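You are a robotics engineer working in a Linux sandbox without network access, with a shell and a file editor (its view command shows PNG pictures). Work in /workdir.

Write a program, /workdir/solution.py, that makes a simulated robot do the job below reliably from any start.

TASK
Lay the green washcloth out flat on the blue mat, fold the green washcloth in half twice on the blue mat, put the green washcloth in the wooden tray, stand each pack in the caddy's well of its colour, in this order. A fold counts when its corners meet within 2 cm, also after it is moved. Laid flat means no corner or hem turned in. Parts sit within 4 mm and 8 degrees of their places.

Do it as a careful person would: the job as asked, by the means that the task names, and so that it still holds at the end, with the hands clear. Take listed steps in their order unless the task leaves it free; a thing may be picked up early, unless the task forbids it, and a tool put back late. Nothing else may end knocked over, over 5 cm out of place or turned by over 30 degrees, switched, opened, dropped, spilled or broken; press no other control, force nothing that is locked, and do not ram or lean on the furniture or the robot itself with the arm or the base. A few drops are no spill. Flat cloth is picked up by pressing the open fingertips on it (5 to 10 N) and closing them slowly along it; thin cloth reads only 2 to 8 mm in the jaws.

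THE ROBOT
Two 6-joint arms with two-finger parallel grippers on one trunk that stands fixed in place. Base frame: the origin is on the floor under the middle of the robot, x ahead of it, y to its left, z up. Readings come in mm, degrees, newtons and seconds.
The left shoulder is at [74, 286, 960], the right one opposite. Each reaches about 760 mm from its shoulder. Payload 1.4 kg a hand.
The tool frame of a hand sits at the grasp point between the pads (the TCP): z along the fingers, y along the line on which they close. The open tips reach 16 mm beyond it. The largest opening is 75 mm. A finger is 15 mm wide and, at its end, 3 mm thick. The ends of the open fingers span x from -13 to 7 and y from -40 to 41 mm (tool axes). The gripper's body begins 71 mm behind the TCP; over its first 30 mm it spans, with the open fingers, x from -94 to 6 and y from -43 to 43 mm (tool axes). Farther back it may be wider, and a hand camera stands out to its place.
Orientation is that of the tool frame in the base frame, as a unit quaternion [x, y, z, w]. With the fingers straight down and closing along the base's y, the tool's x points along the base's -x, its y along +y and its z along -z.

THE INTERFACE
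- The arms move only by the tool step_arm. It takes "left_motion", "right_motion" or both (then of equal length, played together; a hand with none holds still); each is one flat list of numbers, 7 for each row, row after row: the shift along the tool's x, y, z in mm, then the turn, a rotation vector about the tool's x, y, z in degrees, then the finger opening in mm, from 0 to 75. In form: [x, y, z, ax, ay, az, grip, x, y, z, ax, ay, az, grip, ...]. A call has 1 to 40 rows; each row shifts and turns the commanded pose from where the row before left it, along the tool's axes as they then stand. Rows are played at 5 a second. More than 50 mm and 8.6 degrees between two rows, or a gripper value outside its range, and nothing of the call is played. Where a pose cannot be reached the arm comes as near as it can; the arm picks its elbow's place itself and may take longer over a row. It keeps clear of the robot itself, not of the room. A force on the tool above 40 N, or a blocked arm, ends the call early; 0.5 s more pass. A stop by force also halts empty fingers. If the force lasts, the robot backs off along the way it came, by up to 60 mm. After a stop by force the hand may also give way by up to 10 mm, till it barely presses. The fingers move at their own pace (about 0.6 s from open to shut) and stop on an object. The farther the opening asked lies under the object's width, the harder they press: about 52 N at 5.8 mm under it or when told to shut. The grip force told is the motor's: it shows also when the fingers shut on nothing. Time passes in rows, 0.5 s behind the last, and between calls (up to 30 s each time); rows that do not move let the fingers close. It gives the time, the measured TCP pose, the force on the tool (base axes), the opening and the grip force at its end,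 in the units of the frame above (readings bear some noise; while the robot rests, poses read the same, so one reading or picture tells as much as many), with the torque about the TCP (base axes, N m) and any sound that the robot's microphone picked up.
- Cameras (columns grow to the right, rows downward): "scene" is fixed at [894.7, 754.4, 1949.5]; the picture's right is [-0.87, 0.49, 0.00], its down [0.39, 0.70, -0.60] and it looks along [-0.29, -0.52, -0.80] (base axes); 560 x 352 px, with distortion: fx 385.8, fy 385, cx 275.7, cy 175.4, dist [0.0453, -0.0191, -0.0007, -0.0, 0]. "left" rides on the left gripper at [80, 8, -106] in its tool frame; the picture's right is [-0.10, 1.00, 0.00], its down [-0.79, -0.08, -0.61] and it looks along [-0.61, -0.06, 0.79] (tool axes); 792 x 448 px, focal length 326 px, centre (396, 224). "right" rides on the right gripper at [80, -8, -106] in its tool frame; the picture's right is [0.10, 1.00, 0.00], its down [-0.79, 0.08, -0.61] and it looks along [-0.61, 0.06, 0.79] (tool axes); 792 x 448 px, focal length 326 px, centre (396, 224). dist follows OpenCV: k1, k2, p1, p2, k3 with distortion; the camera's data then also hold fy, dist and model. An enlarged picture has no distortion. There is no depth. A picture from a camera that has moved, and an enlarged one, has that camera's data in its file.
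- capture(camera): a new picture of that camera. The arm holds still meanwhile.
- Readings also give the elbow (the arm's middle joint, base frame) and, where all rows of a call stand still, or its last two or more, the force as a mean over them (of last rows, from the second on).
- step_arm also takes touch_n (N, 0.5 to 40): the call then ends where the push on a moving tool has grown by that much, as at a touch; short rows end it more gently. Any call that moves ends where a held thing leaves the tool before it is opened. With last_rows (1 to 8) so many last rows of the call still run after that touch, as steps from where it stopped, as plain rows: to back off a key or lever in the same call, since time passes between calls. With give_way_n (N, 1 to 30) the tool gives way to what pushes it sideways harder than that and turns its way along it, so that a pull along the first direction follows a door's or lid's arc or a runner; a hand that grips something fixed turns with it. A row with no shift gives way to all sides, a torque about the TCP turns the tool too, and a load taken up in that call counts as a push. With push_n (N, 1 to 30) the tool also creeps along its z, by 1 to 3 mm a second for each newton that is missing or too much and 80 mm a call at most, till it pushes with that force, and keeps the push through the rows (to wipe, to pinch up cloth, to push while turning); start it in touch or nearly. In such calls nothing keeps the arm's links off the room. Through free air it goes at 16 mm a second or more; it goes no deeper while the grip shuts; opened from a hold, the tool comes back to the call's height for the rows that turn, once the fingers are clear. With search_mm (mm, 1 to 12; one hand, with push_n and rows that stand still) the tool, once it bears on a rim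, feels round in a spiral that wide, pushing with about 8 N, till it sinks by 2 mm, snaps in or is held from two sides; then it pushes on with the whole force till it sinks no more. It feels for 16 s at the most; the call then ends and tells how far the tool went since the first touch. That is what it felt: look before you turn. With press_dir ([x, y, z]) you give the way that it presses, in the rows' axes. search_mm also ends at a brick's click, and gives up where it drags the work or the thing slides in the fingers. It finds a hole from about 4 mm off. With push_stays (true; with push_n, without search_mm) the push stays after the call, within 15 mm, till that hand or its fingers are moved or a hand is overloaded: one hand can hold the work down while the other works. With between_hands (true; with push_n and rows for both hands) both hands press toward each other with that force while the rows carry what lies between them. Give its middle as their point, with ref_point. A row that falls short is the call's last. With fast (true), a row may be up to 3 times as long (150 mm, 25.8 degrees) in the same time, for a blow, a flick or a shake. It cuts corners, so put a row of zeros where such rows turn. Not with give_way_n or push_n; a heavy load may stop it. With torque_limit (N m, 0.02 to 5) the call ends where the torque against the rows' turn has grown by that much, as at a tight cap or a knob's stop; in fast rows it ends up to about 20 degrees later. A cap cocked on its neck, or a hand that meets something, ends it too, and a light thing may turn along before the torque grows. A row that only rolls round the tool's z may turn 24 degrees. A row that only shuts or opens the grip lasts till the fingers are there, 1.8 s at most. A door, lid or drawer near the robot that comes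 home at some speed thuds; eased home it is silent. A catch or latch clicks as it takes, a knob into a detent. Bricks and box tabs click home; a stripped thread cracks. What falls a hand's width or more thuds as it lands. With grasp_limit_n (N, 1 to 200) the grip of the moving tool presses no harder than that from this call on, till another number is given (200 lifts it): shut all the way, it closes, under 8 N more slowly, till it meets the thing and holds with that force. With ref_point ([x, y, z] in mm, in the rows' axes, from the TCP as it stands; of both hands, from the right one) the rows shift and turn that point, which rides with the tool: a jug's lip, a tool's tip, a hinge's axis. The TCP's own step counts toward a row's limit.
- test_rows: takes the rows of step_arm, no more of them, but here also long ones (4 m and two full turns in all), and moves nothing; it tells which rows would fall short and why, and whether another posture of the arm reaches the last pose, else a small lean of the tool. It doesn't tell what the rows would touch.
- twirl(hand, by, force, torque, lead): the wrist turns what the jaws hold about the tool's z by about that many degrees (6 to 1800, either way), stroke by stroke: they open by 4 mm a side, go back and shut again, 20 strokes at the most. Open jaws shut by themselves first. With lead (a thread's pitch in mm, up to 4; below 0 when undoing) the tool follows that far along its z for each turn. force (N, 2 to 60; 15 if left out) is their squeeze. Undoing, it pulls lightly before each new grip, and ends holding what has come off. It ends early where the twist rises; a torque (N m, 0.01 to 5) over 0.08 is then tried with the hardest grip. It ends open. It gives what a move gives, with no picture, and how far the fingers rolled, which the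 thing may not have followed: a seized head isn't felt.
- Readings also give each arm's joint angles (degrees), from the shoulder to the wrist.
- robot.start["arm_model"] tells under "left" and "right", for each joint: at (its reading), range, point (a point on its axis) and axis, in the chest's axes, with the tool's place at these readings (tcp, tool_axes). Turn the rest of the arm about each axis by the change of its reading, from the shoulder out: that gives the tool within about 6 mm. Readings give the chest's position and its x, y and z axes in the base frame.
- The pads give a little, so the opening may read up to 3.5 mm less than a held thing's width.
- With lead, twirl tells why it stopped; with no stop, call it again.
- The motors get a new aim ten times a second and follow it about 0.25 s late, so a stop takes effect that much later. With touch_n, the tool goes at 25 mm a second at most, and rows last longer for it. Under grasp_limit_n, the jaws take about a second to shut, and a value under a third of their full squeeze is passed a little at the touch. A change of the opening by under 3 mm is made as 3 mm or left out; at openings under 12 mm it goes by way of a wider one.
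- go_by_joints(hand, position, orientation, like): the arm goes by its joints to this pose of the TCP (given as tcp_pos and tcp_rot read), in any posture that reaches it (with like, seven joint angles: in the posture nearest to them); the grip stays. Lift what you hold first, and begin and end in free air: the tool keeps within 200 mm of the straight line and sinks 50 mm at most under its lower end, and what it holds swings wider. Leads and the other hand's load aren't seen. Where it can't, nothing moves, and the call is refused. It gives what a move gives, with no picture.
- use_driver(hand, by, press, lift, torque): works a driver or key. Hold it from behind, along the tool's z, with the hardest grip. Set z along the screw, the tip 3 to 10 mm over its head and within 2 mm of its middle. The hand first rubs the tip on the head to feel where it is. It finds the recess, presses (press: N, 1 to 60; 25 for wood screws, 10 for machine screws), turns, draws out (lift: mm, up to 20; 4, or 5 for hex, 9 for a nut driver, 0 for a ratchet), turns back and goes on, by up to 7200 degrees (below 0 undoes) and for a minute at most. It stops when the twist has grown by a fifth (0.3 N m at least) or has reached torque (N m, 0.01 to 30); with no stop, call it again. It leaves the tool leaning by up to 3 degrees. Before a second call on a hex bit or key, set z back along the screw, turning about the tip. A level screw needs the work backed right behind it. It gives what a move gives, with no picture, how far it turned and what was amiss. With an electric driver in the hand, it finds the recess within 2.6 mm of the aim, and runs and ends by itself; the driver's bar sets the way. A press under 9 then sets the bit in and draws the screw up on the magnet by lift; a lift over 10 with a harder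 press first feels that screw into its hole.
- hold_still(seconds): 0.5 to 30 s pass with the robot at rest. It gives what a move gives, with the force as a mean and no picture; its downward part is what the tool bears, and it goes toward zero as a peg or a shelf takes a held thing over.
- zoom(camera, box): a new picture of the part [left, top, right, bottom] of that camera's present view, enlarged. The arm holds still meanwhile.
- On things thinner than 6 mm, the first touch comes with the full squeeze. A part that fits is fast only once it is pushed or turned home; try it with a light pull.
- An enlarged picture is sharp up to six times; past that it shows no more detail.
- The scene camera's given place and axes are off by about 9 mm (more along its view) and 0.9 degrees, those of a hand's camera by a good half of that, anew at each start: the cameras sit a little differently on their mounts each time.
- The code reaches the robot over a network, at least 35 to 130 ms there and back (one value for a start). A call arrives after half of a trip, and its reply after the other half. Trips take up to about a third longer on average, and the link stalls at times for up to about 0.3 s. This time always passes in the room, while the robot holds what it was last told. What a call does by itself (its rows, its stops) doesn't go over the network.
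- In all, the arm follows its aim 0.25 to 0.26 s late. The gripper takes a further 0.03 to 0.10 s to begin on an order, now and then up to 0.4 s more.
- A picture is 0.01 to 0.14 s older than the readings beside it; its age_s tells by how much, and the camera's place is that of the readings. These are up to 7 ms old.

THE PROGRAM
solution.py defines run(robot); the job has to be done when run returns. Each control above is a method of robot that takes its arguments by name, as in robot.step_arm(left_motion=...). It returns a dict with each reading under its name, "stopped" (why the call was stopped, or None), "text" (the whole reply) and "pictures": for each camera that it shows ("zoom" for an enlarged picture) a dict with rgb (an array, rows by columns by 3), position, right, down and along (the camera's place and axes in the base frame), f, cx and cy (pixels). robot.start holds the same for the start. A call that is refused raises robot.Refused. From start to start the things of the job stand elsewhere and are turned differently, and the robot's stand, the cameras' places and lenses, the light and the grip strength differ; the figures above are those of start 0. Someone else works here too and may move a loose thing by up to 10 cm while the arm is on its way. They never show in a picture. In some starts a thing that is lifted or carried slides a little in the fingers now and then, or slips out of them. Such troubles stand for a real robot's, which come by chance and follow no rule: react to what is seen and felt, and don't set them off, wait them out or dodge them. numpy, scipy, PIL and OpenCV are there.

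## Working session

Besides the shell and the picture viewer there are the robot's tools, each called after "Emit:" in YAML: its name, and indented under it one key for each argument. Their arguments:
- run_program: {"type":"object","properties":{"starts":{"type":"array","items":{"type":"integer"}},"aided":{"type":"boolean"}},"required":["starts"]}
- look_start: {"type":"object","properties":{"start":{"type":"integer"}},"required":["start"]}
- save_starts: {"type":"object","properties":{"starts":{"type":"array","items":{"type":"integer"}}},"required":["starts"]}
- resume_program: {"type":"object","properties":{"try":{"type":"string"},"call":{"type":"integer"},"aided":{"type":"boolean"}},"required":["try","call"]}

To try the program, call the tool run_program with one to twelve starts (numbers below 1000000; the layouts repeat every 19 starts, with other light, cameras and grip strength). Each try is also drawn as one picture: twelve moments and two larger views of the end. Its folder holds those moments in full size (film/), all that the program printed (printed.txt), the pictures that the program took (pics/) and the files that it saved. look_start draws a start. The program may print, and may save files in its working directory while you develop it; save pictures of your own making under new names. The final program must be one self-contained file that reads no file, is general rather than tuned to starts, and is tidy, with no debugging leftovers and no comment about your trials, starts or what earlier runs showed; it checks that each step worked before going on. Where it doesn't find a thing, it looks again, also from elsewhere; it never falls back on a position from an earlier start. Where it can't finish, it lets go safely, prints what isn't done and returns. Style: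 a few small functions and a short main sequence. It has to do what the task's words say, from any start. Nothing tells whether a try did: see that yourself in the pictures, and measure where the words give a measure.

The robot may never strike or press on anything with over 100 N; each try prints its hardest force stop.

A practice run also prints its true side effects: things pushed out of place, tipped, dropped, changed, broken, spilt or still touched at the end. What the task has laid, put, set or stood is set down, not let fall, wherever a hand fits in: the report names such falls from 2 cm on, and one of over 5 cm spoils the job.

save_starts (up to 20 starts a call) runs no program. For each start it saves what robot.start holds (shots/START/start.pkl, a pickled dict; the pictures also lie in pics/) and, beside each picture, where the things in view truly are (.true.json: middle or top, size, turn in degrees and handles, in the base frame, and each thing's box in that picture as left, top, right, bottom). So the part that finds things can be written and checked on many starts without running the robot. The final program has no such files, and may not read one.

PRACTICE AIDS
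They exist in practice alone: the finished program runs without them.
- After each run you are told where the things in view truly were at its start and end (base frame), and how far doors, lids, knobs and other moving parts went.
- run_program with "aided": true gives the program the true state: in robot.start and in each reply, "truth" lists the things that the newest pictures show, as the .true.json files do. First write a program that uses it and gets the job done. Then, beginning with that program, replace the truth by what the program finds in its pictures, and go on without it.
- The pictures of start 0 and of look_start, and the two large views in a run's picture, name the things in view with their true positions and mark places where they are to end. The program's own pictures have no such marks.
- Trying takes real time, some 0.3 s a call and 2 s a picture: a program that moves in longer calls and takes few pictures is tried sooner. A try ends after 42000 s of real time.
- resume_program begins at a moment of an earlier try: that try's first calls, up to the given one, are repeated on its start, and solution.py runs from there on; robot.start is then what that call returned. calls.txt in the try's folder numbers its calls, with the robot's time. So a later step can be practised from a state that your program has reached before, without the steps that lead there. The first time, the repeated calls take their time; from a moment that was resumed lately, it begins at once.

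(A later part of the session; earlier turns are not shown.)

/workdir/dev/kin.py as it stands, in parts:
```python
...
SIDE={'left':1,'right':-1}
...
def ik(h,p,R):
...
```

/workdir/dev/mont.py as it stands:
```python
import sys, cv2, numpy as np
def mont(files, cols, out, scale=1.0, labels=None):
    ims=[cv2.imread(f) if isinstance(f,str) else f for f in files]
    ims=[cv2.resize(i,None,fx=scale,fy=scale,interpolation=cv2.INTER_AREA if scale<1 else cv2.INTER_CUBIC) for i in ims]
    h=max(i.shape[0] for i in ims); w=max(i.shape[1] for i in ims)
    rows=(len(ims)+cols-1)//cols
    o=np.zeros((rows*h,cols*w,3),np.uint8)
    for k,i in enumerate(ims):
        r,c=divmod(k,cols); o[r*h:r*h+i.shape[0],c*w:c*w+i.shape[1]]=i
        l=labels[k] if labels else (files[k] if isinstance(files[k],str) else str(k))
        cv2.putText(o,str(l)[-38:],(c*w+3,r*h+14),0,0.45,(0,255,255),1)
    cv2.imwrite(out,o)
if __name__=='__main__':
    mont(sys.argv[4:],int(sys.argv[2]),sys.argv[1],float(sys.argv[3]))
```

```bash
cd /workdir; cat > dev/fric.py <<'E'
import sys,pickle,numpy as np
sys.path.insert(0,'dev')
from kin import *
np.set_printoptions(suppress=True,linewidth=200,precision=2)
for run in ('runs/003_start16','runs/003_start1','runs/003_start2','runs/003_start11'):
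  D=pickle.load(open(run+'/cal.pkl','rb'))
  for h in SIDE:
    prev=None;E=[];V=[]
    for L in D['log']:
        if L['h']!=h: continue
        qc=ik(h,*L['cmd']); q=np.array(L['read'][h+'_joint angles'])[[0,1,3,4,5,6]]
        if np.abs(qc-q).max()>2:
            print(L['read'].keys()-D['log'][0]['read'].keys(), {k:L['read'][k] for k in L['read'].keys()-D['log'][0]['read'].keys()}); break
        if prev is not None:
            p0,R0=prev; p1,R1=L['cmd']; f=0.9
            qa=ik(h,p0+(p1-p0)*f,R0@Rot.from_rotvec(Rot.from_matrix(R0.T@R1).as_rotvec()*f).as_matrix())
            E.append(qc-q);V.append(qc-qa)
            if run[-2:]=='16' and h=='left' and len(E)<12: print(qc-q,qc-qa)
        prev=L['cmd']
    E=np.array(E);V=np.array(V)
    o=[]
    for i in range(6):
        m=np.abs(V[:,i])>0.2
        if m.sum()<4: continue
        X=np.c_[np.ones(m.sum()),np.sign(V[m,i])]; x=np.linalg.lstsq(X,E[m,i],rcond=None)[0]; o.append(f'{x[0]:.2f}±{x[1]:.2f}({(E[m,i]-X@x).std():.2f})')
    print(run[-3:],h,*o)
E
python3 dev/fric.py; python3 - <<'E'
import cv2,numpy as np
ims=[cv2.imread(f'/workdir/shots/{i}/pics/000_left.png')[150:300,260:560] for i in range(1,13)]
import sys; sys.path.insert(0,'/workdir/dev')
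from mont import mont
mont(ims,4,'/workdir/dev/m1.png',1.3)
E
```

```text
set() {}Traceback (most recent call last):
  File "/workdir/dev/fric.py", line 23, in <module>
    m=np.abs(V[:,i])>0.2
             ~^^^^^
IndexError: too many indices for array: array is 1-dimensional, but 2 were indexed
```

View /workdir/dev/m1.png

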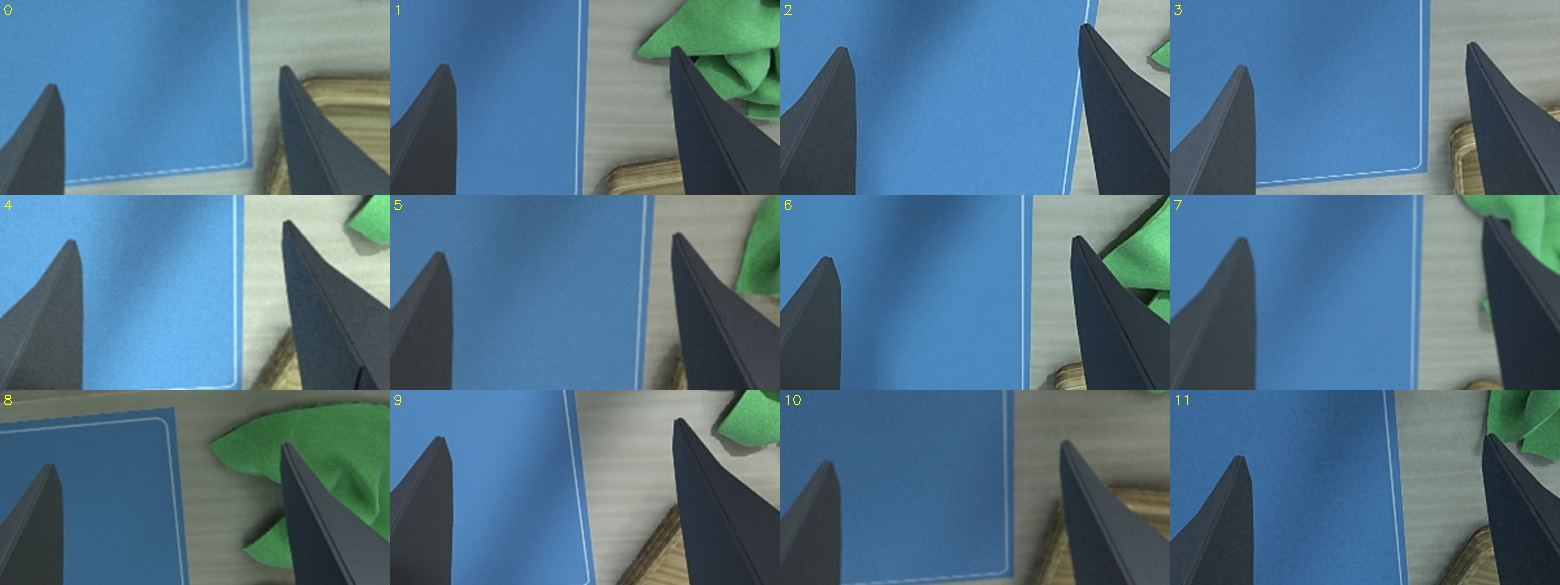

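```bash
cd /workdir; sed -i 's/^    E=np.array(E);V=np.array(V)/    if len(E)<5: continue\n    E=np.array(E);V=np.array(V)/; s/print(L\[.read.\].keys()-D.*; break/print("desync",qc-q,qc); break/' dev/fric.py; python3 dev/fric.py; head -8 runs/003_start16/printed.txt | cut -c1-200
```

```text
desync [ 0.27  1.59 -2.24  1.02  0.8  -0.46] [ 26.97  51.89  48.66  78.72  93.2  -24.56]
t16 right 0.02±0.29(0.17) -0.02±0.87(0.37) -0.23±0.79(0.35) -0.07±0.62(0.32) 0.06±0.45(0.13) -0.04±0.47(0.21)
desync [ 0.22  2.39 -3.8   1.99 -0.44  0.43] [44.02 57.69 38.7  79.29 92.36 -1.57]
desync [ 15.71  -4.97  19.03 -14.28  16.89 -62.06] [51.81 49.93 56.73 73.52 96.79 -6.66]
rt1 right -0.15±0.25(0.08) 0.17±0.71(0.23) -0.62±0.70(0.40) 0.16±0.53(0.21) -0.08±0.37(0.14) 0.07±0.40(0.16)
rt2 left 0.05±0.27(0.10) -0.21±0.87(0.29) 0.11±0.68(0.44) -0.21±0.47(0.28) 0.01±0.41(0.16) -0.00±0.41(0.17)
desync [ -1.46  -3.16   9.01  -6.97 -12.63  94.36] [26.74 47.34 46.71 80.73 74.27 93.96]
rt2 right -0.05±0.23(0.07) -0.11±0.67(0.32) 0.04±0.34(0.35) -0.02±0.20(0.17) -0.04±0.33(0.13) -0.02±0.43(0.15)
desync [  2.07 -18.23  25.06 -10.81   8.36 -66.49] [ 44.77  45.87  57.16  74.69  86.26 -13.59]
t11 left 0.02±0.27(0.11) 0.09±0.85(0.32) -0.27±0.72(0.44) 0.11±0.55(0.33) 0.07±0.46(0.17) 0.15±0.43(0.17)
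desync [ 0.5   2.14 -1.86  0.19  1.2  -1.95] [39.6  40.74 76.14 67.49 95.1  40.75]
 n=6 rt=1.0 left t 1.8 p [298.6 378.9 994.1] err [-1.4 -1.1 -5.9] [-0.1  1.3 -0. ] F [1.2, 0.6, 0.9] w 0.0 35.6 None
 n=6 rt=1.0 right t 1.8 p [ 301.  -379.4 1000.2] err [1.  0.6 0.2] [ 0.   0.6 -0.1] F [1.0, 1.4, -0.5] w 0.0 35.6 None
 n=6 rt=1.0 left t 3.8 p [390.2 158.6 888.3] err [-3.8  2.7  1.9] [ 0.2 -0.1  0.9] F [-1.3, 1.0, 0.5] w 0.0 36.1 None
dict_keys(['stopped', 'text', 'taken', 'truth', 'pictures'])
 n=3 rt=0.8 left t 5.3 p [463.9 124.8 899.7] err [-3.1  1.   2.1] [-0.9  0.   0.7] F [-2.4, 1.6, -1.6] w 0.0 35.9 None
 n=14 rt=2.1 left t 9.0 p [367.3  70.6 833.8] err [-0.2  0.2 -2.6] [ 0.2  1.1 -0.4] F [0.8, -0.2, -0.9] w 0.0 35.7 None
 n=12 rt=1.9 left t 12.3 p [335.3  19.7 935.6] err [ 0.6  2.9 -2.6] [0.4 0.1 0.5] F [-0.6, 1.8, 0.1] w 0.0 35.9 None
 n=3 rt=0.8 left t 13.8 p [422.8  11.5 892.9] err [ 0.6 -0.5  8.3] [-0.1 -0.9  0.1] F [0.1, -0.1, 0.2] w 0.0 35.8 None
```

Emit:
save_starts:
  starts: [19,20,21,22,23,24,25,26,27,28,29,30,31,32,33,34,35,36,37,38]

```text
shots/19: start.pkl, pics/000_scene.true.json, pics/000_right.true.json, pics/000_left.true.json
shots/20: start.pkl, pics/000_scene.true.json, pics/000_right.true.json, pics/000_left.true.json
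shots/21: start.pkl, pics/000_scene.true.json, pics/000_right.true.json, pics/000_left.true.json
shots/22: start.pkl, pics/000_scene.true.json, pics/000_right.true.json, pics/000_left.true.json
shots/23: start.pkl, pics/000_scene.true.json, pics/000_right.true.json, pics/000_left.true.json
shots/24: start.pkl, pics/000_scene.true.json, pics/000_right.true.json, pics/000_left.true.json
shots/25: start.pkl, pics/000_scene.true.json, pics/000_right.true.json, pics/000_left.true.json
shots/26: start.pkl, pics/000_scene.true.json, pics/000_right.true.json, pics/000_left.true.json
shots/27: start.pkl, pics/000_scene.true.json, pics/000_right.true.json, pics/000_left.true.json
shots/28: start.pkl, pics/000_scene.true.json, pics/000_right.true.json, pics/000_left.true.json
shots/29: start.pkl, pics/000_scene.true.json, pics/000_right.true.json, pics/000_left.true.json
shots/30: start.pkl, pics/000_scene.true.json, pics/000_right.true.json, pics/000_left.true.json
shots/31: start.pkl, pics/000_scene.true.json, pics/000_right.true.json, pics/000_left.true.json
shots/32: start.pkl, pics/000_scene.true.json, pics/000_right.true.json, pics/000_left.true.json
shots/33: start.pkl, pics/000_scene.true.json, pics/000_right.true.json, pics/000_left.true.json
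shots/34: start.pkl, pics/000_scene.true.json, pics/000_right.true.json, pics/000_left.true.json
shots/35: start.pkl, pics/000_scene.true.json, pics/000_right.true.json, pics/000_left.true.json
shots/36: start.pkl, pics/000_scene.true.json, pics/000_right.true.json, pics/000_left.true.json
shots/37: start.pkl, pics/000_scene.true.json, pics/000_right.true.json, pics/000_left.true.json
shots/38: start.pkl, pics/000_scene.true.json, pics/000_right.true.json, pics/000_left.true.json
```

```bash
cd /workdir; cat > dev/colstat.py <<'E'
import pickle,json,cv2,numpy as np
np.set_printoptions(suppress=True,linewidth=200,precision=2)
def proj(p,X):
    R=np.array([p['right'],p['down'],p['along']]); c=(X-p['position'])@R.T
    return np.c_[c[:,0]/c[:,2]*p['f']+p['cx'],c[:,1]/c[:,2]*p['f']+p['cy']]
for i in range(39):
    s=pickle.load(open(f'shots/{i}/start.pkl','rb')); out=[]
    T={t['name']:t for t in json.load(open(f'shots/{i}/pics/000_scene.true.json'))['things']}
    for c in ('left','right'):
        p=s['pictures'][c]; hsv=cv2.cvtColor(cv2.GaussianBlur(p['rgb'],(0,0),1),cv2.COLOR_RGB2HSV)
        H,S,V=[hsv[...,k] for k in range(3)]
        m=(H>95)&(H<115)&(S>110)&(V>70); g=(H>45)&(H<80)&(S>70)
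        f=hsv[380:440,300:500].reshape(-1,3)
        out.append(f"{c[0]} mat{np.median(hsv[m],0).astype(int) if m.sum()>3000 else ''} grn{np.median(hsv[g],0).astype(int) if g.sum()>3000 else ''} grip{np.median(f,0).astype(int)}")
    if i%2==0: print(i,T['blue mat']['top'][:2],T['green washcloth']['centre'][:2],*out)
E
python3 dev/colstat.py; python3 dev/mont.py dev/m1.png 4 0.5 $(for i in 19 21 22 24 25 27 28 30; do echo shots/$i/pics/000_left.png shots/$i/pics/000_right.png; done)
```

```text
0 [578.0, -100.0] [509.0, 242.0] l mat[105 156 112] grn[ 67 121 107] grip[103  61  77] r mat[105 140 132] grn grip[103  44  57]
2 [528.0, 0.0] [422.0, 358.0] l mat[105 149 167] grn[ 66 116 165] grip[105  56  70] r mat[105 147 175] grn[ 66 118 158] grip[103  58  58]
4 [428.0, 0.0] [311.0, 382.0] l mat[105 153 163] grn[ 67 118 161] grip[105  63 106] r mat[105 153 189] grn grip[105  71 100]
6 [528.0, 0.0] [443.0, 364.0] l mat[104 139 158] grn[ 63 107 160] grip[105  33  79] r mat[104 141 178] grn[ 65 113 133] grip[104  44  83]
8 [528.0, 0.0] [438.0, 342.0] l mat[105 151 173] grn[ 67 119 189] grip[103  61  84] r mat[105 154 174] grn[ 69 121 109] grip[104  73  64]
10 [478.0, -100.0] [384.0, 284.0] l mat[105 145 184] grn[ 66 113 178] grip[106  53  68] r mat[105 144 179] grn grip[105  55  59]
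12 [478.0, -50.0] [384.0, 308.0] l mat[105 159 149] grn[ 68 126 141] grip[103  77 146] r mat[105 152 137] grn grip[103  68  53]
14 [528.0, 0.0] [460.0, 364.0] l mat[106 162 136] grn[ 70 128 132] grip[105  73  45] r mat[105 151 169] grn[ 68 116 168] grip[103  60  58]
16 [478.0, 0.0] [380.0, 353.0] l mat[104 150 133] grn[ 65 122 146] grip[98 49 61] r mat[105 146 172] grn[ 66 117 163] grip[102  52  79]
18 [428.0, -100.0] [349.0, 243.0] l mat[104 142 154] grn[ 64 116 152] grip[99 41 79] r mat[105 147 131] grn grip[102  50  78]
20 [428.0, -50.0] [315.0, 285.0] l mat[106 153 163] grn[ 68 121 135] grip[105  62 185] r mat[106 167 166] grn grip[104  89  63]
22 [528.0, 50.0] [453.0, 415.0] l mat[106 148 120] grn[ 64 109 142] grip[105  42  61] r mat[106 158 133] grn[ 69 120 115] grip[104  71  54]
24 [428.0, 0.0] [347.0, 355.0] l mat[105 147 154] grn[ 66 117 160] grip[102  54 212] r mat[104 149 162] grn[ 67 120 145] grip[101  57  76]
26 [528.0, 0.0] [468.0, 354.0] l mat[104 150 152] grn[ 66 120 156] grip[101  52  73] r mat[104 151 140] grn[ 66 122 124] grip[99 61 53]
28 [578.0, -150.0] [489.0, 193.0] l mat[104 144 134] grn[ 63 117 135] grip[99 46 66] r mat[104 144 155] grn[ 66 114 123] grip[101  52  81]
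30 [378.0, -100.0] [273.0, 245.0] l mat[105 152 137] grn[ 67 124 122] grip[103  62  71] r mat[105 155 162] grn grip[104  71  89]
32 [428.0, 0.0] [326.0, 354.0] l mat[105 148 140] grn[ 65 115 134] grip[105  49  85] r mat[106 152 156] grn grip[104  63  91]
34 [428.0, -50.0] [342.0, 305.0] l mat[104 140 176] grn[ 64 112 173] grip[103  33 113] r mat[104 136 182] grn grip[102  30  88]
36 [528.0, -100.0] [439.0, 270.0] l mat[104 151 193] grn[ 68 116 206] grip[103  66  79] r mat[104 152 196] grn grip[101  74  71]
38 [578.0, -100.0] [509.0, 242.0] l mat[104 142 169] grn[ 65 116 171] grip[98 43 76] r mat[104 152 124] grn grip[101  56  61]
```

View /workdir/dev/m1.png

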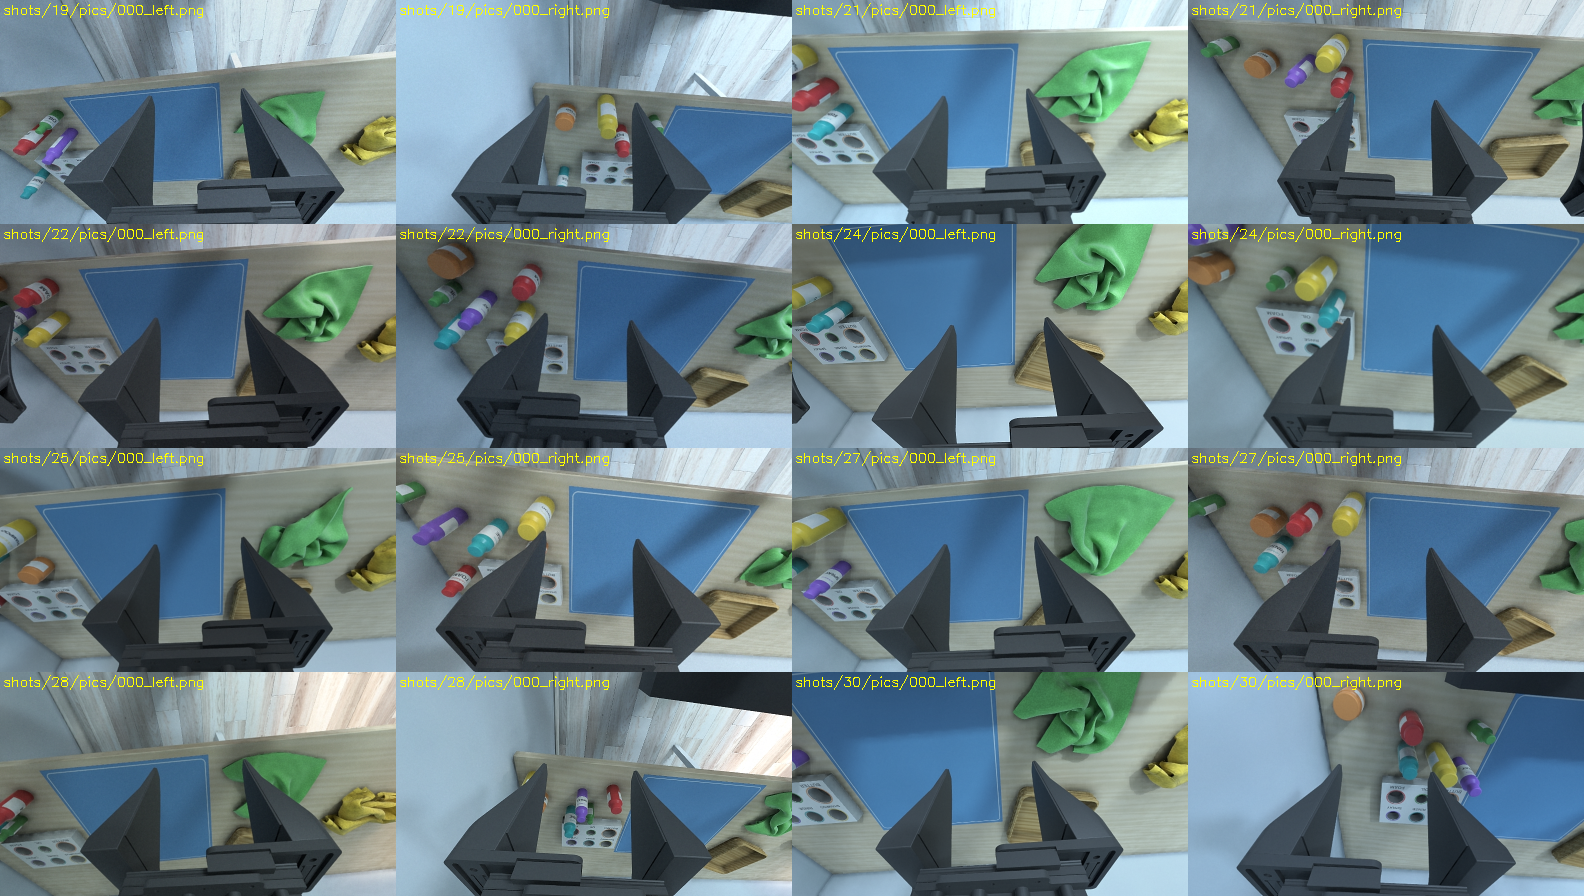

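```bash
cd /workdir; cat > src/a_core.py <<'E'
"""Flatten, fold and put away a washcloth, then stand six packs in the wells of their colour.

Lengths are in mm and angles in degrees. A pose is a pair (position, rotation matrix) in the base frame.
"""
import itertools

import cv2
import numpy as np
from scipy.ndimage import map_coordinates
from scipy.optimize import least_squares
from scipy.spatial.transform import Rotation

# ---------------------------------------------------------------- the robot and the things

JOINT_RANGE = np.array([[-148, 173], [-88, 118], [28, 175], [-88, 88], [2, 178], [-118, 118]], float)
UPPER_ARM, FOREARM, WRIST, HAND = 264.0, np.array([-60.0, 0, 245]), 74.0, np.array([44.0, 0, 166.3])
JOINT_LAG = np.array([0.26, 0.8, 0.7, 0.5, 0.4, 0.43])    # how far friction keeps a joint behind its aim
JOINT_PLAY = np.array([0.18, 0.04, 0.04, 0.0, 0.09, 0.04])
TIP = np.array([-3.0, 0, 16])                             # the fingers' end, in the tool frame
TABLE = 740.0
MAT_TOP, MAT_SIZE = TABLE + 1, np.array([416.0, 376.0])
UP = np.array([0, 0, 1.0])


class GiveUp(Exception):
    """A step could not be done."""


# ---------------------------------------------------------------- geometry

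def turn(axis, degrees):
    c, s = np.cos(np.radians(degrees)), np.sin(np.radians(degrees))
    return np.array({'x': [[1, 0, 0], [0, c, -s], [0, s, c]],
                     'y': [[c, 0, s], [0, 1, 0], [-s, 0, c]],
                     'z': [[c, -s, 0], [s, c, 0], [0, 0, 1]]}[axis])


def facing(yaw, tilt=0.0):
    """The hand with level jaws, its fingers leaning by tilt from straight down toward the heading yaw."""
    return turn('z', yaw) @ turn('y', 180 - tilt)


def rotvec(matrix):
    return Rotation.from_matrix(matrix).as_rotvec(degrees=True)


def rotmat(vector):
    return Rotation.from_rotvec(vector, degrees=True).as_matrix()


def norm(v):
    return np.linalg.norm(v, axis=-1)


def unit(v):
    return v / (np.linalg.norm(v, axis=-1, keepdims=True) + 1e-12)


def heading(v):
    return np.degrees(np.arctan2(v[1], v[0]))


def toward(degrees):
    return np.array([np.cos(np.radians(degrees)), np.sin(np.radians(degrees))])


def wrap(degrees, period=360):
    return (degrees + period / 2) % period - period / 2


def at(xy, z):
    return np.array([xy[0], xy[1], z], float)


def shifted(pose, shift):
    return pose[0] + shift, pose[1]


def between(a, b, part):
    return a[0] + (b[0] - a[0]) * part, a[1] @ rotmat(rotvec(a[1].T @ b[1]) * part)


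def rectangle(centre, size, yaw):
    corners = np.array([[-1, -1], [1, -1], [1, 1], [-1, 1]]) * np.asarray(size) / 2
    return np.asarray(centre)[:2] + corners @ turn('z', yaw)[:2, :2].T


# ---------------------------------------------------------------- one arm

class Arm:
    """An arm's kinematics, with the errors that lie between its readings and where it truly is."""

    def __init__(self, name):
        self.name, self.side = name, 1 if name == 'left' else -1
        self.base = np.array([60.0, 300.0 * self.side, 960.0])
        self.errors = np.zeros(15)      # joint zeros (6), base shift (3), camera shift (3), camera turn (3)
        self.way = np.zeros(6)          # the way that each joint last turned
        along, right = unit(np.array([-0.6095, -0.0605 * self.side, 0.7905])), [-0.0975 * self.side, 0.9952, 0]
        down = unit(np.cross(along, right))
        self.mount = np.array([80.0, 8 * self.side, -106]), np.array([np.cross(down, along), down, along]).T
        self.joints = self.sent = self.aim = self.grip = self.width = self.force = None

    def links(self, q):
        """Shoulder, elbow and the two wrist points, then the tool's pose."""
        R = turn('z', -self.side * q[0])
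        points = [self.base + R[:, 0] * 20]
        for angle, link in zip(q[1:4], (UP * UPPER_ARM, FOREARM, UP * WRIST)):
            R = R @ turn('y', angle)
            points.append(points[-1] + R @ link)
        R = R @ turn('x', -self.side * (q[4] - 90)) @ turn('z', -self.side * q[5])
        return points, (points[-1] + R @ HAND, R)

    def forward(self, q):
        return self.links(q)[1]

    def inverse(self, pose):
        wrist = pose[0] - pose[1] @ HAND - self.base
        azimuth = heading(wrist)
        R = turn('z', -azimuth) @ pose[1]
        pitch = heading([R[2, 2], R[0, 2]]) % 360
        R = turn('y', -pitch) @ R
        swing = heading([R[2, 2], -R[1, 2]])
        roll = heading((turn('x', -swing) @ R)[:, 0])
        span = np.array([wrist[2], norm(wrist[:2]) - 20]) - WRIST * toward(pitch)
        fore = norm(FOREARM)
        cosine = (span @ span - UPPER_ARM ** 2 - fore ** 2) / (2 * UPPER_ARM * fore)
        bend = np.degrees(np.arccos(np.clip(cosine, -1, 1)))
        shoulder = heading(span) - heading([UPPER_ARM, 0] + fore * toward(bend))
        elbow = bend + heading([FOREARM[2], -FOREARM[0]])
        return np.array([-self.side * azimuth, shoulder, elbow, pitch - shoulder - elbow,
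                         90 - self.side * swing, -self.side * roll])

    def sag(self, q):
        """How far the weight of the hand bends the elbow and the wrist."""
        points, (p, R) = self.links(q)
        out = toward(-self.side * q[0])
        hand = (p + R @ [-35, 0, -90])[:2] @ out
        elbow, wrist = points[1][:2] @ out, points[2][:2] @ out
        return np.array([0, 0, 0.002 * (hand - elbow) + 0.0025 * (wrist - elbow), 0.003 * (hand - wrist), 0, 0])

    def true_pose(self, q, way, errors):
        return shifted(self.forward(q + errors[:6] + self.sag(q) - JOINT_PLAY * way), errors[6:9])

    def camera_mount(self, errors):
        return self.mount[0] + errors[9:12], rotmat(errors[12:15]) @ self.mount[1]

    def camera_pose(self, pose, errors=None):
        place, axes = self.camera_mount(self.errors if errors is None else errors)
        return pose[0] + pose[1] @ place, pose[1] @ axes

    def readings_for(self, pose):
        q = self.inverse(shifted(pose, -self.errors[6:9]))
        return q - self.errors[:6] - self.sag(q)

    def reaches(self, pose, margin=3.0):
        q = self.readings_for(pose)
        return bool(np.all((q > JOINT_RANGE[:, 0] + margin) & (q < JOINT_RANGE[:, 1] - margin)))

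    def bearing(self, point):
        return heading(np.asarray(point)[:2] - self.base[:2])

    @property
    def pose(self):
        return self.true_pose(self.joints, self.way, self.errors)

    @property
    def tip(self):
        p, R = self.pose
        return p + R @ TIP

    def read(self, reply):
        read = np.array(reply[self.name + '_tcp_pos']), Rotation.from_quat(reply[self.name + '_tcp_rot']).as_matrix()
        told = np.delete(np.array(reply[self.name + '_joint angles'], float), 2)
        self.joints = least_squares(lambda q: np.r_[self.forward(q)[0] - read[0], (q - told) * 2], told).x
        self.width, self.force = reply[self.name + '_gripper_width'], np.array(reply[self.name + '_force'])

    def forget_command(self):
        self.sent, self.aim = self.joints.copy(), self.pose

    def row_to(self, q):
        (p0, R0), (p1, R1) = self.forward(self.sent), self.forward(q)
        self.sent = q
        return [*(R0.T @ (p1 - p0)), *rotvec(R0.T @ R1), self.grip]


# ---------------------------------------------------------------- pictures

class View:
    """A picture together with the pose of its camera."""

    def __init__(self, picture, pose=None):
        self.rgb = np.ascontiguousarray(picture['rgb'])
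        self.hsv = cv2.cvtColor(cv2.GaussianBlur(self.rgb, (0, 0), 0.8), cv2.COLOR_RGB2HSV)
        self.focal = np.array([picture['f'], picture.get('fy', picture['f'])])
        self.centre = np.array([picture['cx'], picture['cy']]) - 0.5
        self.place, self.axes = pose or (np.array(picture['position']),
                                         np.array([picture['right'], picture['down'], picture['along']]).T)

    def rays(self, pixels):
        """Directions in the camera's own axes."""
        flat = (np.asarray(pixels, float) - self.centre) / self.focal
        return np.concatenate([flat, np.ones(flat.shape[:-1] + (1,))], -1)

    def on_level(self, pixels, z):
        rays = self.rays(pixels) @ self.axes.T
        return self.place + rays * ((z - self.place[2]) / np.minimum(rays[..., 2:], -1e-3))

    def pixels(self, points):
        local = (np.asarray(points, float) - self.place) @ self.axes
        return local[..., :2] / np.maximum(local[..., 2:], 1e-3) * self.focal + self.centre

    def inside(self, pixels, margin=0):
        return np.all((pixels >= margin) & (pixels <= np.array(self.rgb.shape[1::-1]) - 1 - margin), -1)

    def coloured(self, hue, spread, saturation, value=35):
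        off = np.abs(wrap(self.hsv[..., 0].astype(float) - hue, 180))
        return (off <= spread) & (self.hsv[..., 1] >= saturation) & (self.hsv[..., 2] >= value)


def sample(image, pixels):
    return map_coordinates(image.astype(np.float32), [pixels[..., 1], pixels[..., 0]], order=1, mode='nearest')


def morph(mask, operation, size):
    disc = cv2.getStructuringElement(cv2.MORPH_ELLIPSE, (size, size))
    return cv2.morphologyEx(mask.astype(np.uint8), operation, disc) > 0


def outlines(mask, least_area):
    """The outer contours of a mask's blobs, the largest first."""
    found, _ = cv2.findContours(mask.astype(np.uint8), cv2.RETR_EXTERNAL, cv2.CHAIN_APPROX_NONE)
    return [c[:, 0].astype(float) for c in sorted(found, key=cv2.contourArea, reverse=True)
            if cv2.contourArea(c) >= least_area]


def sharpen_outline(outline, image, reach=4.0):
    """Move each point of an outline to where the image falls most steeply outward; also gives the normals."""
    along = unit(np.roll(outline, -4, 0) - np.roll(outline, 4, 0))
    normals = np.c_[-along[:, 1], along[:, 0]]
    steps = np.arange(-reach, reach + 0.1, 0.25)
    fall = -np.gradient(sample(image, outline[:, None] + normals[:, None] * steps[:, None]), axis=1)
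    weight = np.clip(fall - 0.5 * fall.max(1, keepdims=True), 0, None) + 1e-9
    return outline + normals * ((weight @ steps) / weight.sum(1))[:, None], normals


# ---------------------------------------------------------------- moving

class Rig:
    """Both arms, moved in true poses."""

    def __init__(self, robot):
        self.robot = robot
        self.left, self.right = self.arms = Arm('left'), Arm('right')
        for arm in self.arms:
            arm.read(robot.start)
            arm.forget_command()
            arm.grip = min(75.0, arm.width)
        self.mat = None     # x, y and yaw

    def other(self, arm):
        return self.right if arm is self.left else self.left

    def play(self, rows, **options):
        """Play rows; tells whether all of them ran as given."""
        for first in range(0, len(next(iter(rows.values()))), 40):
            motions = {arm.name + '_motion': [float(x) for row in part[first:first + 40] for x in row]
                       for arm, part in rows.items()}
            self.reply = self.robot.step_arm(**motions, **options)
            for arm in self.arms:
                arm.read(self.reply)
            astray = [arm for arm in rows if first + 40 >= len(rows[arm])
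                      and np.abs(arm.sent - arm.joints).max() > 6 and not options]
            if self.reply['stopped'] or 'short' in self.reply['text'] or astray:
                for arm in rows:
                    arm.forget_command()
                return False
        return True

    def follow(self, paths, rest=0, **options):
        """Play one row for each set of joint readings, aiming ahead of each joint by its friction."""
        rows = {}
        for arm, path in paths.items():
            rows[arm], last = [], arm.readings_for(arm.aim)
            for q in path:
                arm.way = np.clip(arm.way + (q - last) / 0.1, -1, 1)
                goal = np.clip(q + (JOINT_LAG + JOINT_PLAY) * arm.way, JOINT_RANGE[:, 0] + 0.5, JOINT_RANGE[:, 1] - 0.5)
                rows[arm].append(arm.row_to(goal))
                last = q
            rows[arm] += [arm.row_to(arm.sent)] * rest
            arm.aim = arm.true_pose(last, 0, arm.errors)
        return self.play(rows, **options)

    def move(self, routes, step=25.0, rest=0, **options):
        """Take hands along straight lines through their lists of poses, in step with each other."""
        paths = {arm: [] for arm in routes}
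        last = {arm: arm.aim for arm in routes}
        for poses in zip(*routes.values()):
            goal = dict(zip(routes, poses))
            count = max(max(norm(goal[a][0] - last[a][0]) / step, norm(rotvec(last[a][1].T @ goal[a][1])) / 5.5, 1)
                        for a in routes)
            count = int(np.ceil(count - 1e-6))
            for arm in routes:
                paths[arm] += [arm.readings_for(between(last[arm], goal[arm], (k + 1) / count)) for k in range(count)]
            last = goal
        return self.follow(paths, rest, **options)

    def swing(self, goals, step=36.0, rest=1):
        """Take hands to poses by turning their joints evenly."""
        ends = {arm: (arm.readings_for(arm.aim), arm.readings_for(pose)) for arm, pose in goals.items()}
        count = 1
        for arm, (a, b) in ends.items():
            poses = [arm.forward(q) for q in np.linspace(a, b, 11)]
            for (p0, R0), (p1, R1) in zip(poses, poses[1:]):
                count = max(count, 10 * norm(p1 - p0) / step, 10 * norm(rotvec(R0.T @ R1)) / 5.5)
        count = int(np.ceil(count))
        return self.follow({arm: np.linspace(a, b, count + 1)[1:] for arm, (a, b) in ends.items()}, rest)

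    def settle(self, arms, within=1.5, tries=4):
        """Nudge the joints until the fingertips are where they were aimed."""
        for _ in range(tries):
            off = [arm for arm in arms if norm(arm.tip - arm.aim[0] - arm.aim[1] @ TIP) > within]
            if not off:
                return True
            rows = {}
            for arm in off:
                miss = arm.readings_for(arm.aim) + JOINT_PLAY * arm.way - arm.joints
                lag = arm.sent - arm.joints
                back = (miss * arm.way < 0) & (np.abs(miss) > 0.12)
                goal = np.where(back, arm.joints + miss + np.sign(miss) * np.minimum(np.abs(lag), JOINT_LAG),
                                arm.sent + miss)
                arm.way = np.where(back, np.sign(miss), arm.way)
                rows[arm] = [arm.row_to(goal), arm.row_to(goal)]
            self.play(rows)
        return False

    def set_grip(self, arms, width, rows=1, **options):
        """Bring the jaws to an opening, over so many rows."""
        steps = {arm: np.linspace(arm.grip, width, rows + 1)[1:] for arm in arms}
        for arm in arms:
            arm.grip = width
        return self.play({arm: [[0, 0, 0, 0, 0, 0, w] for w in [*steps[arm], width]] for arm in arms}, **options)

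    def look(self, arm, box=None):
        if box is None:
            picture = self.robot.capture(camera=arm.name)['pictures'][arm.name]
        else:
            picture = self.robot.zoom(camera=arm.name, box=[int(x) for x in box])['pictures']['zoom']
        view = View(picture, arm.camera_pose(arm.pose))
        view.arm, view.joints, view.way, view.width = arm, arm.joints.copy(), arm.way.copy(), arm.width
        return view


E
cat > dev/harness.py <<'E'
# ---------------------------------------------------------------- dev harness
import pickle, time, traceback
np.set_printoptions(suppress=True, linewidth=220, precision=1)
_LOG = open('log.txt', 'w')
def log(*a):
    print(*a, file=_LOG, flush=True)
class Spy:
    def __init__(s, robot, n=0):
        s.r, s.n, s.start, s.Refused, s.truth, s.t0, s.clock, s.pics = robot, n, robot.start, robot.Refused, {}, time.time(), 0, []
        s.note(robot.start)
    def note(s, rep):
        for t in rep.get('truth') or []: s.truth[t['name']] = t
        s.clock = rep.get('clock', s.clock)
    def __getattr__(s, name):
        f = getattr(s.r, name)
        def g(**k):
            s.n += 1; t = time.time(); rep = f(**k); s.note(rep)
            o = {a: b for a, b in k.items() if 'motion' not in a}
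            hs = [a[:-7] for a in k if 'motion' in a]
            extra = [l for l in rep['text'].split('\n') if not l.startswith(('left_', 'right_', 'chest', 'clock', 'left joints allow', 'right joints allow', 'taken')) and 'times; it has' not in l]
            log(f'  #{s.n} t={s.clock} rt={time.time()-t:.1f} {name}', len(k[hs[0]+'_motion'])//7 if hs else '', o or '',
                *([f"{h[0]}:{rep[h+'_tcp_pos']} F{rep[h+'_force']} w{rep[h+'_gripper_width']}" for h in hs] if name == 'step_arm' else []), *extra)
            return rep
        return g
def _plain(o):
    return {k: v for k, v in o.__dict__.items() if k not in ('robot', 'left', 'right', 'arms', 'reply')}
def save(rig, tag, **more):
    pickle.dump(dict(rig=_plain(rig), arms=[a.__dict__ for a in rig.arms], n=rig.robot.n, truth=rig.robot.truth, more=more), open(f'ck_{tag}.pkl', 'wb'))
    log('CHECKPOINT', tag, rig.robot.n)
def load(robot, path):
    d = pickle.load(open(path, 'rb')); rig = Rig.__new__(Rig); rig.__dict__.update(d['rig'])
    rig.robot = Spy(robot, d['n']); rig.robot.truth = d['truth']
    rig.left, rig.right = rig.arms = Arm('left'), Arm('right')
    for a, s in zip(rig.arms, d['arms']): a.__dict__.update(s)
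    return rig, d['more']
def dump_view(v):
    return dict(rgb=v.rgb, focal=v.focal, centre=v.centre, place=v.place, axes=v.axes, arm=getattr(getattr(v, 'arm', None), 'name', None),
                joints=getattr(v, 'joints', None), way=getattr(v, 'way', None), width=getattr(v, 'width', None))
def scene_zoom(rig, point, radius, name=None):
    s = pickle.load(open(rig.start_file, 'rb'))['pictures']['scene'] if hasattr(rig, 'start_file') else rig.scene
    v = View(s); c = v.pixels(np.array(point, float)); r = radius * s['f'] / norm(np.array(point) - v.place)
    box = [int(max(0, c[0]-1.6*r)), int(max(0, c[1]-r)), int(min(560, c[0]+1.6*r)), int(min(352, c[1]+r))]
    p = rig.robot.zoom(camera='scene', box=box)['pictures']['zoom']
    if name: cv2.imwrite(f'z_{name}.png', p['rgb'][..., ::-1])
    return p
def start(robot):
    rig = Rig(Spy(robot)); rig.scene = robot.start['pictures']['scene']
    return rig
E
cat > dev/build.sh <<'E'
#!/bin/bash
# usage: dev/build.sh experiment.py  -> solution.py
cd /workdir; cat $(ls src/[a-y]_*.py) dev/harness.py "$1" > solution.py; python3 -m py_compile solution.py && echo built
E
chmod +x dev/build.sh
cat > dev/e1.py <<'E'
def run(robot):
    rig=start(robot); L,R=rig.arms; mat=np.array(rig.robot.truth['blue mat']['top'])
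    def err(tag,a): log(tag,a.name,'tip err',a.tip-a.aim[0]-a.aim[1]@TIP,'lag',np.round(a.sent-a.joints,2).tolist(),np.round(a.way,1).tolist())
    rig.swing({R:(np.array([300,-380,1000.]),facing(0,15)),L:(at(mat+[-150,0,0],860),facing(-20,0))}); err('swing',L)
    for i in range(4): rig.settle([L],0.5,1); err('settle',L)
    V=[]
    for w in (75,40,0):
        rig.set_grip([L],w); V.append(dump_view(rig.look(L,[270,140,530,287])))
    rig.set_grip([L],75)
    for k,yaw in enumerate((-20,25,70,-70)):
        rig.swing({L:(at(mat+[-100,40,0],850),facing(yaw,0))}); err('swing',L)
        for i in range(2): rig.settle([L],0.5,1); err('settle',L)
        scene_zoom(rig,L.pose[0]+[0,0,80],130,f'g{k}')
    # what a short row says, and what the command is after stops
    rig.swing({L:(at(mat+[-100,40,0],800),facing(-20,0))}); rig.settle([L])
    rig.move({L:[(at(mat+[-100,40,0],720),facing(-20,0))]},step=5,touch_n=5); err('touch',L); log(L.pose[0])
    rig.set_grip([L],75); err('still',L)
    rig.set_grip([L],75,rows=5,push_n=7); err('push',L)
    rig.set_grip([L],75); err('still',L)
    L.forget_command()
    rig.move({L:[shifted(L.aim,UP*60)]}); err('up',L); 
    rig.settle([L]); err('up',L)
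    p,Rm=L.forward(L.sent)
    rig.robot.go_by_joints(hand='left',position=[float(x) for x in p],orientation=[float(x) for x in Rotation.from_matrix(Rm).as_quat()])
    rig.set_grip([L],75); err('after gbj',L)
    rig.play({L:[[-40,0,0,0,0,0,75]]*10}); err('short',L)
    rig.set_grip([L],75); err('still',L)
    for x in (260,230,200,170,140):
      for z in (770,850,950):
        P=(np.array([x,250,z]),facing(0,0)); a,b=L.forward(L.sent)
        rep=robot.test_rows(left_motion=[*map(float,b.T@(P[0]-a)),*map(float,rotvec(b.T@P[1])),75]); log(x,z,rep['text'])
    pickle.dump(V,open('tips.pkl','wb'))
E
dev/build.sh dev/e1.py
```

```text
built
```

Emit:
run_program:
  starts: [16]
  aided: true

```text
start 16: the program ran to its end; ended at 54 s after 58 calls; force stops 0; side effects: none; picture: runs/005_start16/film.png
truly, at the start (base frame, mm): green washcloth middle [380.0, 353.0, 755.0], its own corners [[462.0, 366.0, 768.0], [461.0, 292.0, 743.0], [399.0, 230.0, 744.0], [268.0, 425.0, 744.0]], 46% lying open; blue mat top [478.0, 0.0, 741.0], turned -90.0 degrees; towel basket top [656.0, 335.0, 745.0], turned -91.0 degrees; baby shampoo bottle middle [414.0, -330.0, 795.0], turned 126.0 degrees; hair rinse bottle middle [488.0, -473.0, 790.0], turned -93.0 degrees; curl spray can middle [316.0, -247.0, 792.0], turned 177.0 degrees; hair butter jar middle [385.0, -432.0, 767.0], turned 98.0 degrees; scalp oil bottle middle [385.0, -230.0, 775.0], turned -68.0 degrees; hair foam bottle middle [333.0, -312.0, 782.0], turned 85.0 degrees; white hair wash caddy middle [538.0, -310.0, 755.0], turned -90.0 degrees
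truly, at the end (base frame, mm): green washcloth middle [380.0, 353.0, 755.0], its own corners [[462.0, 366.0, 768.0], [461.0, 292.0, 743.0], [399.0, 230.0, 744.0], [268.0, 425.0, 744.0]], 46% lying open; blue mat top [478.0, 0.0, 741.0], turned -90.0 degrees; towel basket top [656.0, 335.0, 745.0], turned -91.0 degrees; baby shampoo bottle middle [414.0, -330.0, 795.0], turned 126.0 degrees; hair rinse bottle middle [488.0, -473.0, 790.0], turned -93.0 degrees; curl spray can middle [316.0, -247.0, 792.0], turned 177.0 degrees; hair butter jar middle [385.0, -432.0, 767.0], turned 98.0 degrees; scalp oil bottle middle [385.0, -230.0, 775.0], turned -68.0 degrees; hair foam bottle middle [333.0, -312.0, 782.0], turned 85.0 degrees; white hair wash caddy middle [538.0, -310.0, 755.0], turned -90.0 degrees; wooden tray middle [656.0, 335.0, 760.0], turned -91.0 degrees
```

```bash
cd /workdir/runs/005_start16; grep -v "test_rows" log.txt | grep -v "^  #.* 2  l" | cut -c1-230 | awk '!/step_arm 2  /'; python3 - <<'E'
import pickle,sys,cv2
sys.path.insert(0,'/workdir/dev')
from mont import mont
V=pickle.load(open('tips.pkl','rb'))
mont([v['rgb'][...,::-1].copy() for v in V[::2]]+[cv2.resize(cv2.imread(f'z_g{k}.png'),None,fx=1.27,fy=1.27) for k in range(4)],2,'/workdir/dev/m1.png',1)
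E
```

```text
  #1 t=2.5 rt=1.5 step_arm 9  r:[303.3, -381.9, 1004.7] F[1.7, 1.3, 0.1] w75.1 l:[331.8, -5.1, 863.3] F[0.6, 0.9, 1.1] w75.1
swing left tip err [ 0.6 -0.5 -0.6] lag [0.26, 0.69, -0.63, -0.35, 0.39, -0.25] [1.0, 1.0, -1.0, -1.0, 1.0, -1.0]
settle left tip err [ 0.4 -0.7 -0.6] lag [0.2, 0.59, -0.54, 0.52, 0.37, 0.43] [1.0, 1.0, -1.0, 1.0, 1.0, 1.0]
settle left tip err [ 0.3 -0.7 -0.3] lag [0.17, 0.5, -0.43, 0.59, 0.37, 0.29] [1.0, 1.0, -1.0, 1.0, 1.0, 1.0]
settle left tip err [-0.4 -0.1 -0.1] lag [0.11, 0.41, -0.32, 0.47, 0.35, -0.23] [1.0, 1.0, -1.0, 1.0, 1.0, -1.0]
settle left tip err [-0.4 -0.1 -0.1] lag [0.11, 0.41, -0.32, 0.47, 0.35, -0.23] [1.0, 1.0, -1.0, 1.0, 1.0, -1.0]
  #6 t=6.5 rt=0.4 zoom  {'camera': 'left', 'box': [270, 140, 530, 287]}
  #8 t=8.2 rt=0.4 zoom  {'camera': 'left', 'box': [270, 140, 530, 287]}
  #10 t=9.6 rt=0.4 zoom  {'camera': 'left', 'box': [270, 140, 530, 287]}
  #12 t=12.3 rt=0.8 step_arm 3  l:[385.8, 40.1, 854.9] F[-1.8, 2.3, -1.5] w75.1
swing left tip err [2.4 2.2 1.1] lag [0.04, 0.64, -0.16, 0.04, 0.17, 0.07] [-1.0, 1.0, -1.0, 1.0, 1.0, -1.0]
settle left tip err [4.1 3.  1.3] lag [0.21, -0.74, 0.73, -0.41, -0.19, 0.46] [1.0, -1.0, 1.0, -1.0, -1.0, 1.0]
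settle left tip err [-0.5  1.7 -1.9] lag [0.3, -0.93, 0.56, -0.43, -0.37, 0.33] [1.0, -1.0, 1.0, -1.0, -1.0, 1.0]
  #15 t=14.3 rt=0.4 zoom  {'camera': 'scene', 'box': [199, 101, 316, 174]}
  #16 t=17.0 rt=1.3 step_arm 10  l:[383.2, 38.1, 852.6] F[0.0, -0.3, 1.0] w75.1
swing left tip err [-0.2  0.5 -1.8] lag [-0.16, -0.84, 0.31, -0.1, -0.28, 0.37] [-1.0, -1.0, 1.0, -1.0, -1.0, 1.0]
settle left tip err [-1.4  0.8 -0.8] lag [-0.13, -0.79, -0.53, 0.08, 0.18, 0.12] [-1.0, -1.0, -1.0, 1.0, 1.0, 1.0]
settle left tip err [-0.1 -0.1  0.6] lag [-0.13, -0.65, -0.59, 0.09, 0.18, -0.28] [-1.0, -1.0, -1.0, 1.0, 1.0, -1.0]
  #19 t=19.0 rt=0.4 zoom  {'camera': 'scene', 'box': [199, 100, 315, 173]}
  #20 t=21.7 rt=1.4 step_arm 10  l:[383.8, 39.2, 853.1] F[0.7, -0.6, 0.7] w75.1
swing left tip err [-0.2  1.3 -1.5] lag [-0.17, -0.98, 0.66, -0.55, 0.29, 0.56] [-1.0, -1.0, 1.0, -1.0, 1.0, 1.0]
settle left tip err [-0.2  1.1 -1.2] lag [-0.1, -1.13, 0.64, -0.6, 0.2, 0.6] [-1.0, -1.0, 1.0, -1.0, 1.0, 1.0]
settle left tip err [0.3 0.4 0.4] lag [-0.04, -1.05, 0.62, -0.61, 0.16, 0.52] [-1.0, -1.0, 1.0, -1.0, 1.0, 1.0]
  #23 t=23.7 rt=0.3 zoom  {'camera': 'scene', 'box': [199, 100, 315, 173]}
  #24 t=29.9 rt=3.3 step_arm 27  l:[381.3, 36.6, 854.4] F[-1.0, 1.8, -0.8] w75.1
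swing left tip err [-0.3  1.4  0.5] lag [0.25, 0.5, -0.16, -0.27, 0.1, -0.53] [1.0, 1.0, -1.0, 1.0, 1.0, -1.0]
settle left tip err [0.8 0.4 0.8] lag [0.17, -0.75, 0.78, -0.89, -0.31, -0.24] [1.0, -1.0, 1.0, -1.0, -1.0, -1.0]
settle left tip err [-0.8  0.4 -3. ] lag [0.15, -0.74, 0.07, -0.19, -0.29, 0.13] [1.0, -1.0, 1.0, -1.0, -1.0, 1.0]
  #27 t=31.9 rt=0.4 zoom  {'camera': 'scene', 'box': [199, 101, 315, 174]}
  #28 t=34.8 rt=1.6 step_arm 11  l:[381.5, 36.9, 801.5] F[-0.1, 0.3, 1.2] w75.1
  #31 t=39.9 rt=1.8 step_arm 16 {'touch_n': 5} l:[381.4, 38.9, 758.7] F[0.9, 0.1, 0.1] w75.1 stopped in row 11 (left hand): the force on the tool changed by as much as was asked; the commanded pose now lies on the row's line, as f
touch left tip err [ 0.  0. -0.] lag [0.0, 0.0, 0.0, 0.0, 0.0, 0.0] [-1.0, 1.0, 1.0, -1.0, -1.0, -1.0]
[376.1  41.6 756. ]
still left tip err [-0.3 -0.2 -0.1] lag [-0.04, -0.01, -0.01, -0.0, 0.01, -0.0] [-1.0, 1.0, 1.0, -1.0, -1.0, -1.0]
  #33 t=42.7 rt=1.3 step_arm 6 {'push_n': 7} l:[381.3, 38.4, 757.5] F[-1.7, 0.9, 4.7] w74.8
push left tip err [-0.  -0.5 -1.2] lag [-0.05, -0.15, -0.03, 0.24, 0.02, -0.0] [-1.0, 1.0, 1.0, -1.0, -1.0, -1.0]
still left tip err [-0.  -0.6 -1.2] lag [-0.06, -0.15, -0.03, 0.24, 0.03, -0.0] [-1.0, 1.0, 1.0, -1.0, -1.0, -1.0]
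  #35 t=44.9 rt=0.7 step_arm 3  l:[382.7, 38.6, 807.6] F[-1.1, 0.3, -0.5] w75.1
up left tip err [  0.9   0.5 -11.1] lag [-0.06, -1.86, -1.49, 2.34, -0.24, -0.32] [-1.0, -1.0, -1.0, 1.0, -1.0, -1.0]
up left tip err [ -2.4   0.8 -11. ] lag [0.23, -1.44, -0.7, 2.27, 0.26, 0.19] [1.0, -1.0, 1.0, 1.0, 1.0, 1.0]
  #40 t=49.7 rt=0.5 go_by_joints  {'hand': 'left', 'position': [375.53007577728414, 37.713984465604916, 821.0950850425525], 'orientation': [0.17600422626868645, 0.9843731347323754, -0.0005668146033677799, 0.005632288515617859]}
after gbj left tip err [-8.1  4.5 -6.3] lag [0.16, -0.95, -0.69, 0.39, 0.25, 0.09] [1.0, -1.0, 1.0, 1.0, 1.0, 1.0]
  #42 t=52.0 rt=0.7 step_arm 10  l:[449.0, 8.9, 822.6] F[-1.5, 1.5, -0.1] w75.1 left hand out of reach, approached as far as the arm can: row 3 (row 3: the arm can't take that pose from this posture; short by 41.0 mm and 0.0 degre
short left tip err [ 0.  0. -0.] lag [0.0, 0.0, 0.0, 0.0, 0.0, 0.0] [1.0, -1.0, 1.0, 1.0, 1.0, 1.0]
still left tip err [ 0.1 -0.1  0.1] lag [-0.0, -0.02, 0.08, -0.02, 0.0, 0.0] [1.0, -1.0, 1.0, 1.0, 1.0, 1.0]
260 770 every row is in reach
260 850 every row is in reach
260 950 every row is in reach
230 770 every row is in reach
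230 850 every row is in reach
230 950 every row is in reach
200 770 every row is in reach
200 850 left hand would fall short: row 1 (row 1: the arm would meet the robot's body; short by 14.0 mm and 1.0 degrees; no clear posture reaches the last pose from here; it does with the tool turned by [-11.0, 11.0, 0.0] degrees 
200 950 every row is in reach
170 770 left hand would fall short: row 1 (row 1: the arm would meet the robot's body; short by 29.0 mm and 1.0 degrees; no clear posture reaches the last pose from here; it does with the tool turned by [0.0, 15.0, 0.0] degrees ab
170 850 left hand would fall short: row 1 (row 1: the arm would meet the robot's body; short by 39.0 mm and 2.0 degrees; no clear posture reaches the last pose from here; it does with the tool turned by [30.0, 0.0, 0.0] degrees ab
170 950 every row is in reach
140 770 left hand would fall short: row 1 (row 1: the arm would meet the robot's body; short by 54.0 mm and 3.0 degrees; no clear posture reaches the last pose from here)
140 850 left hand would fall short: row 1 (row 1: the arm would meet the robot's body; short by 55.0 mm and 3.0 degrees; no clear posture reaches the last pose from here)
140 950 every row is in reach
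```

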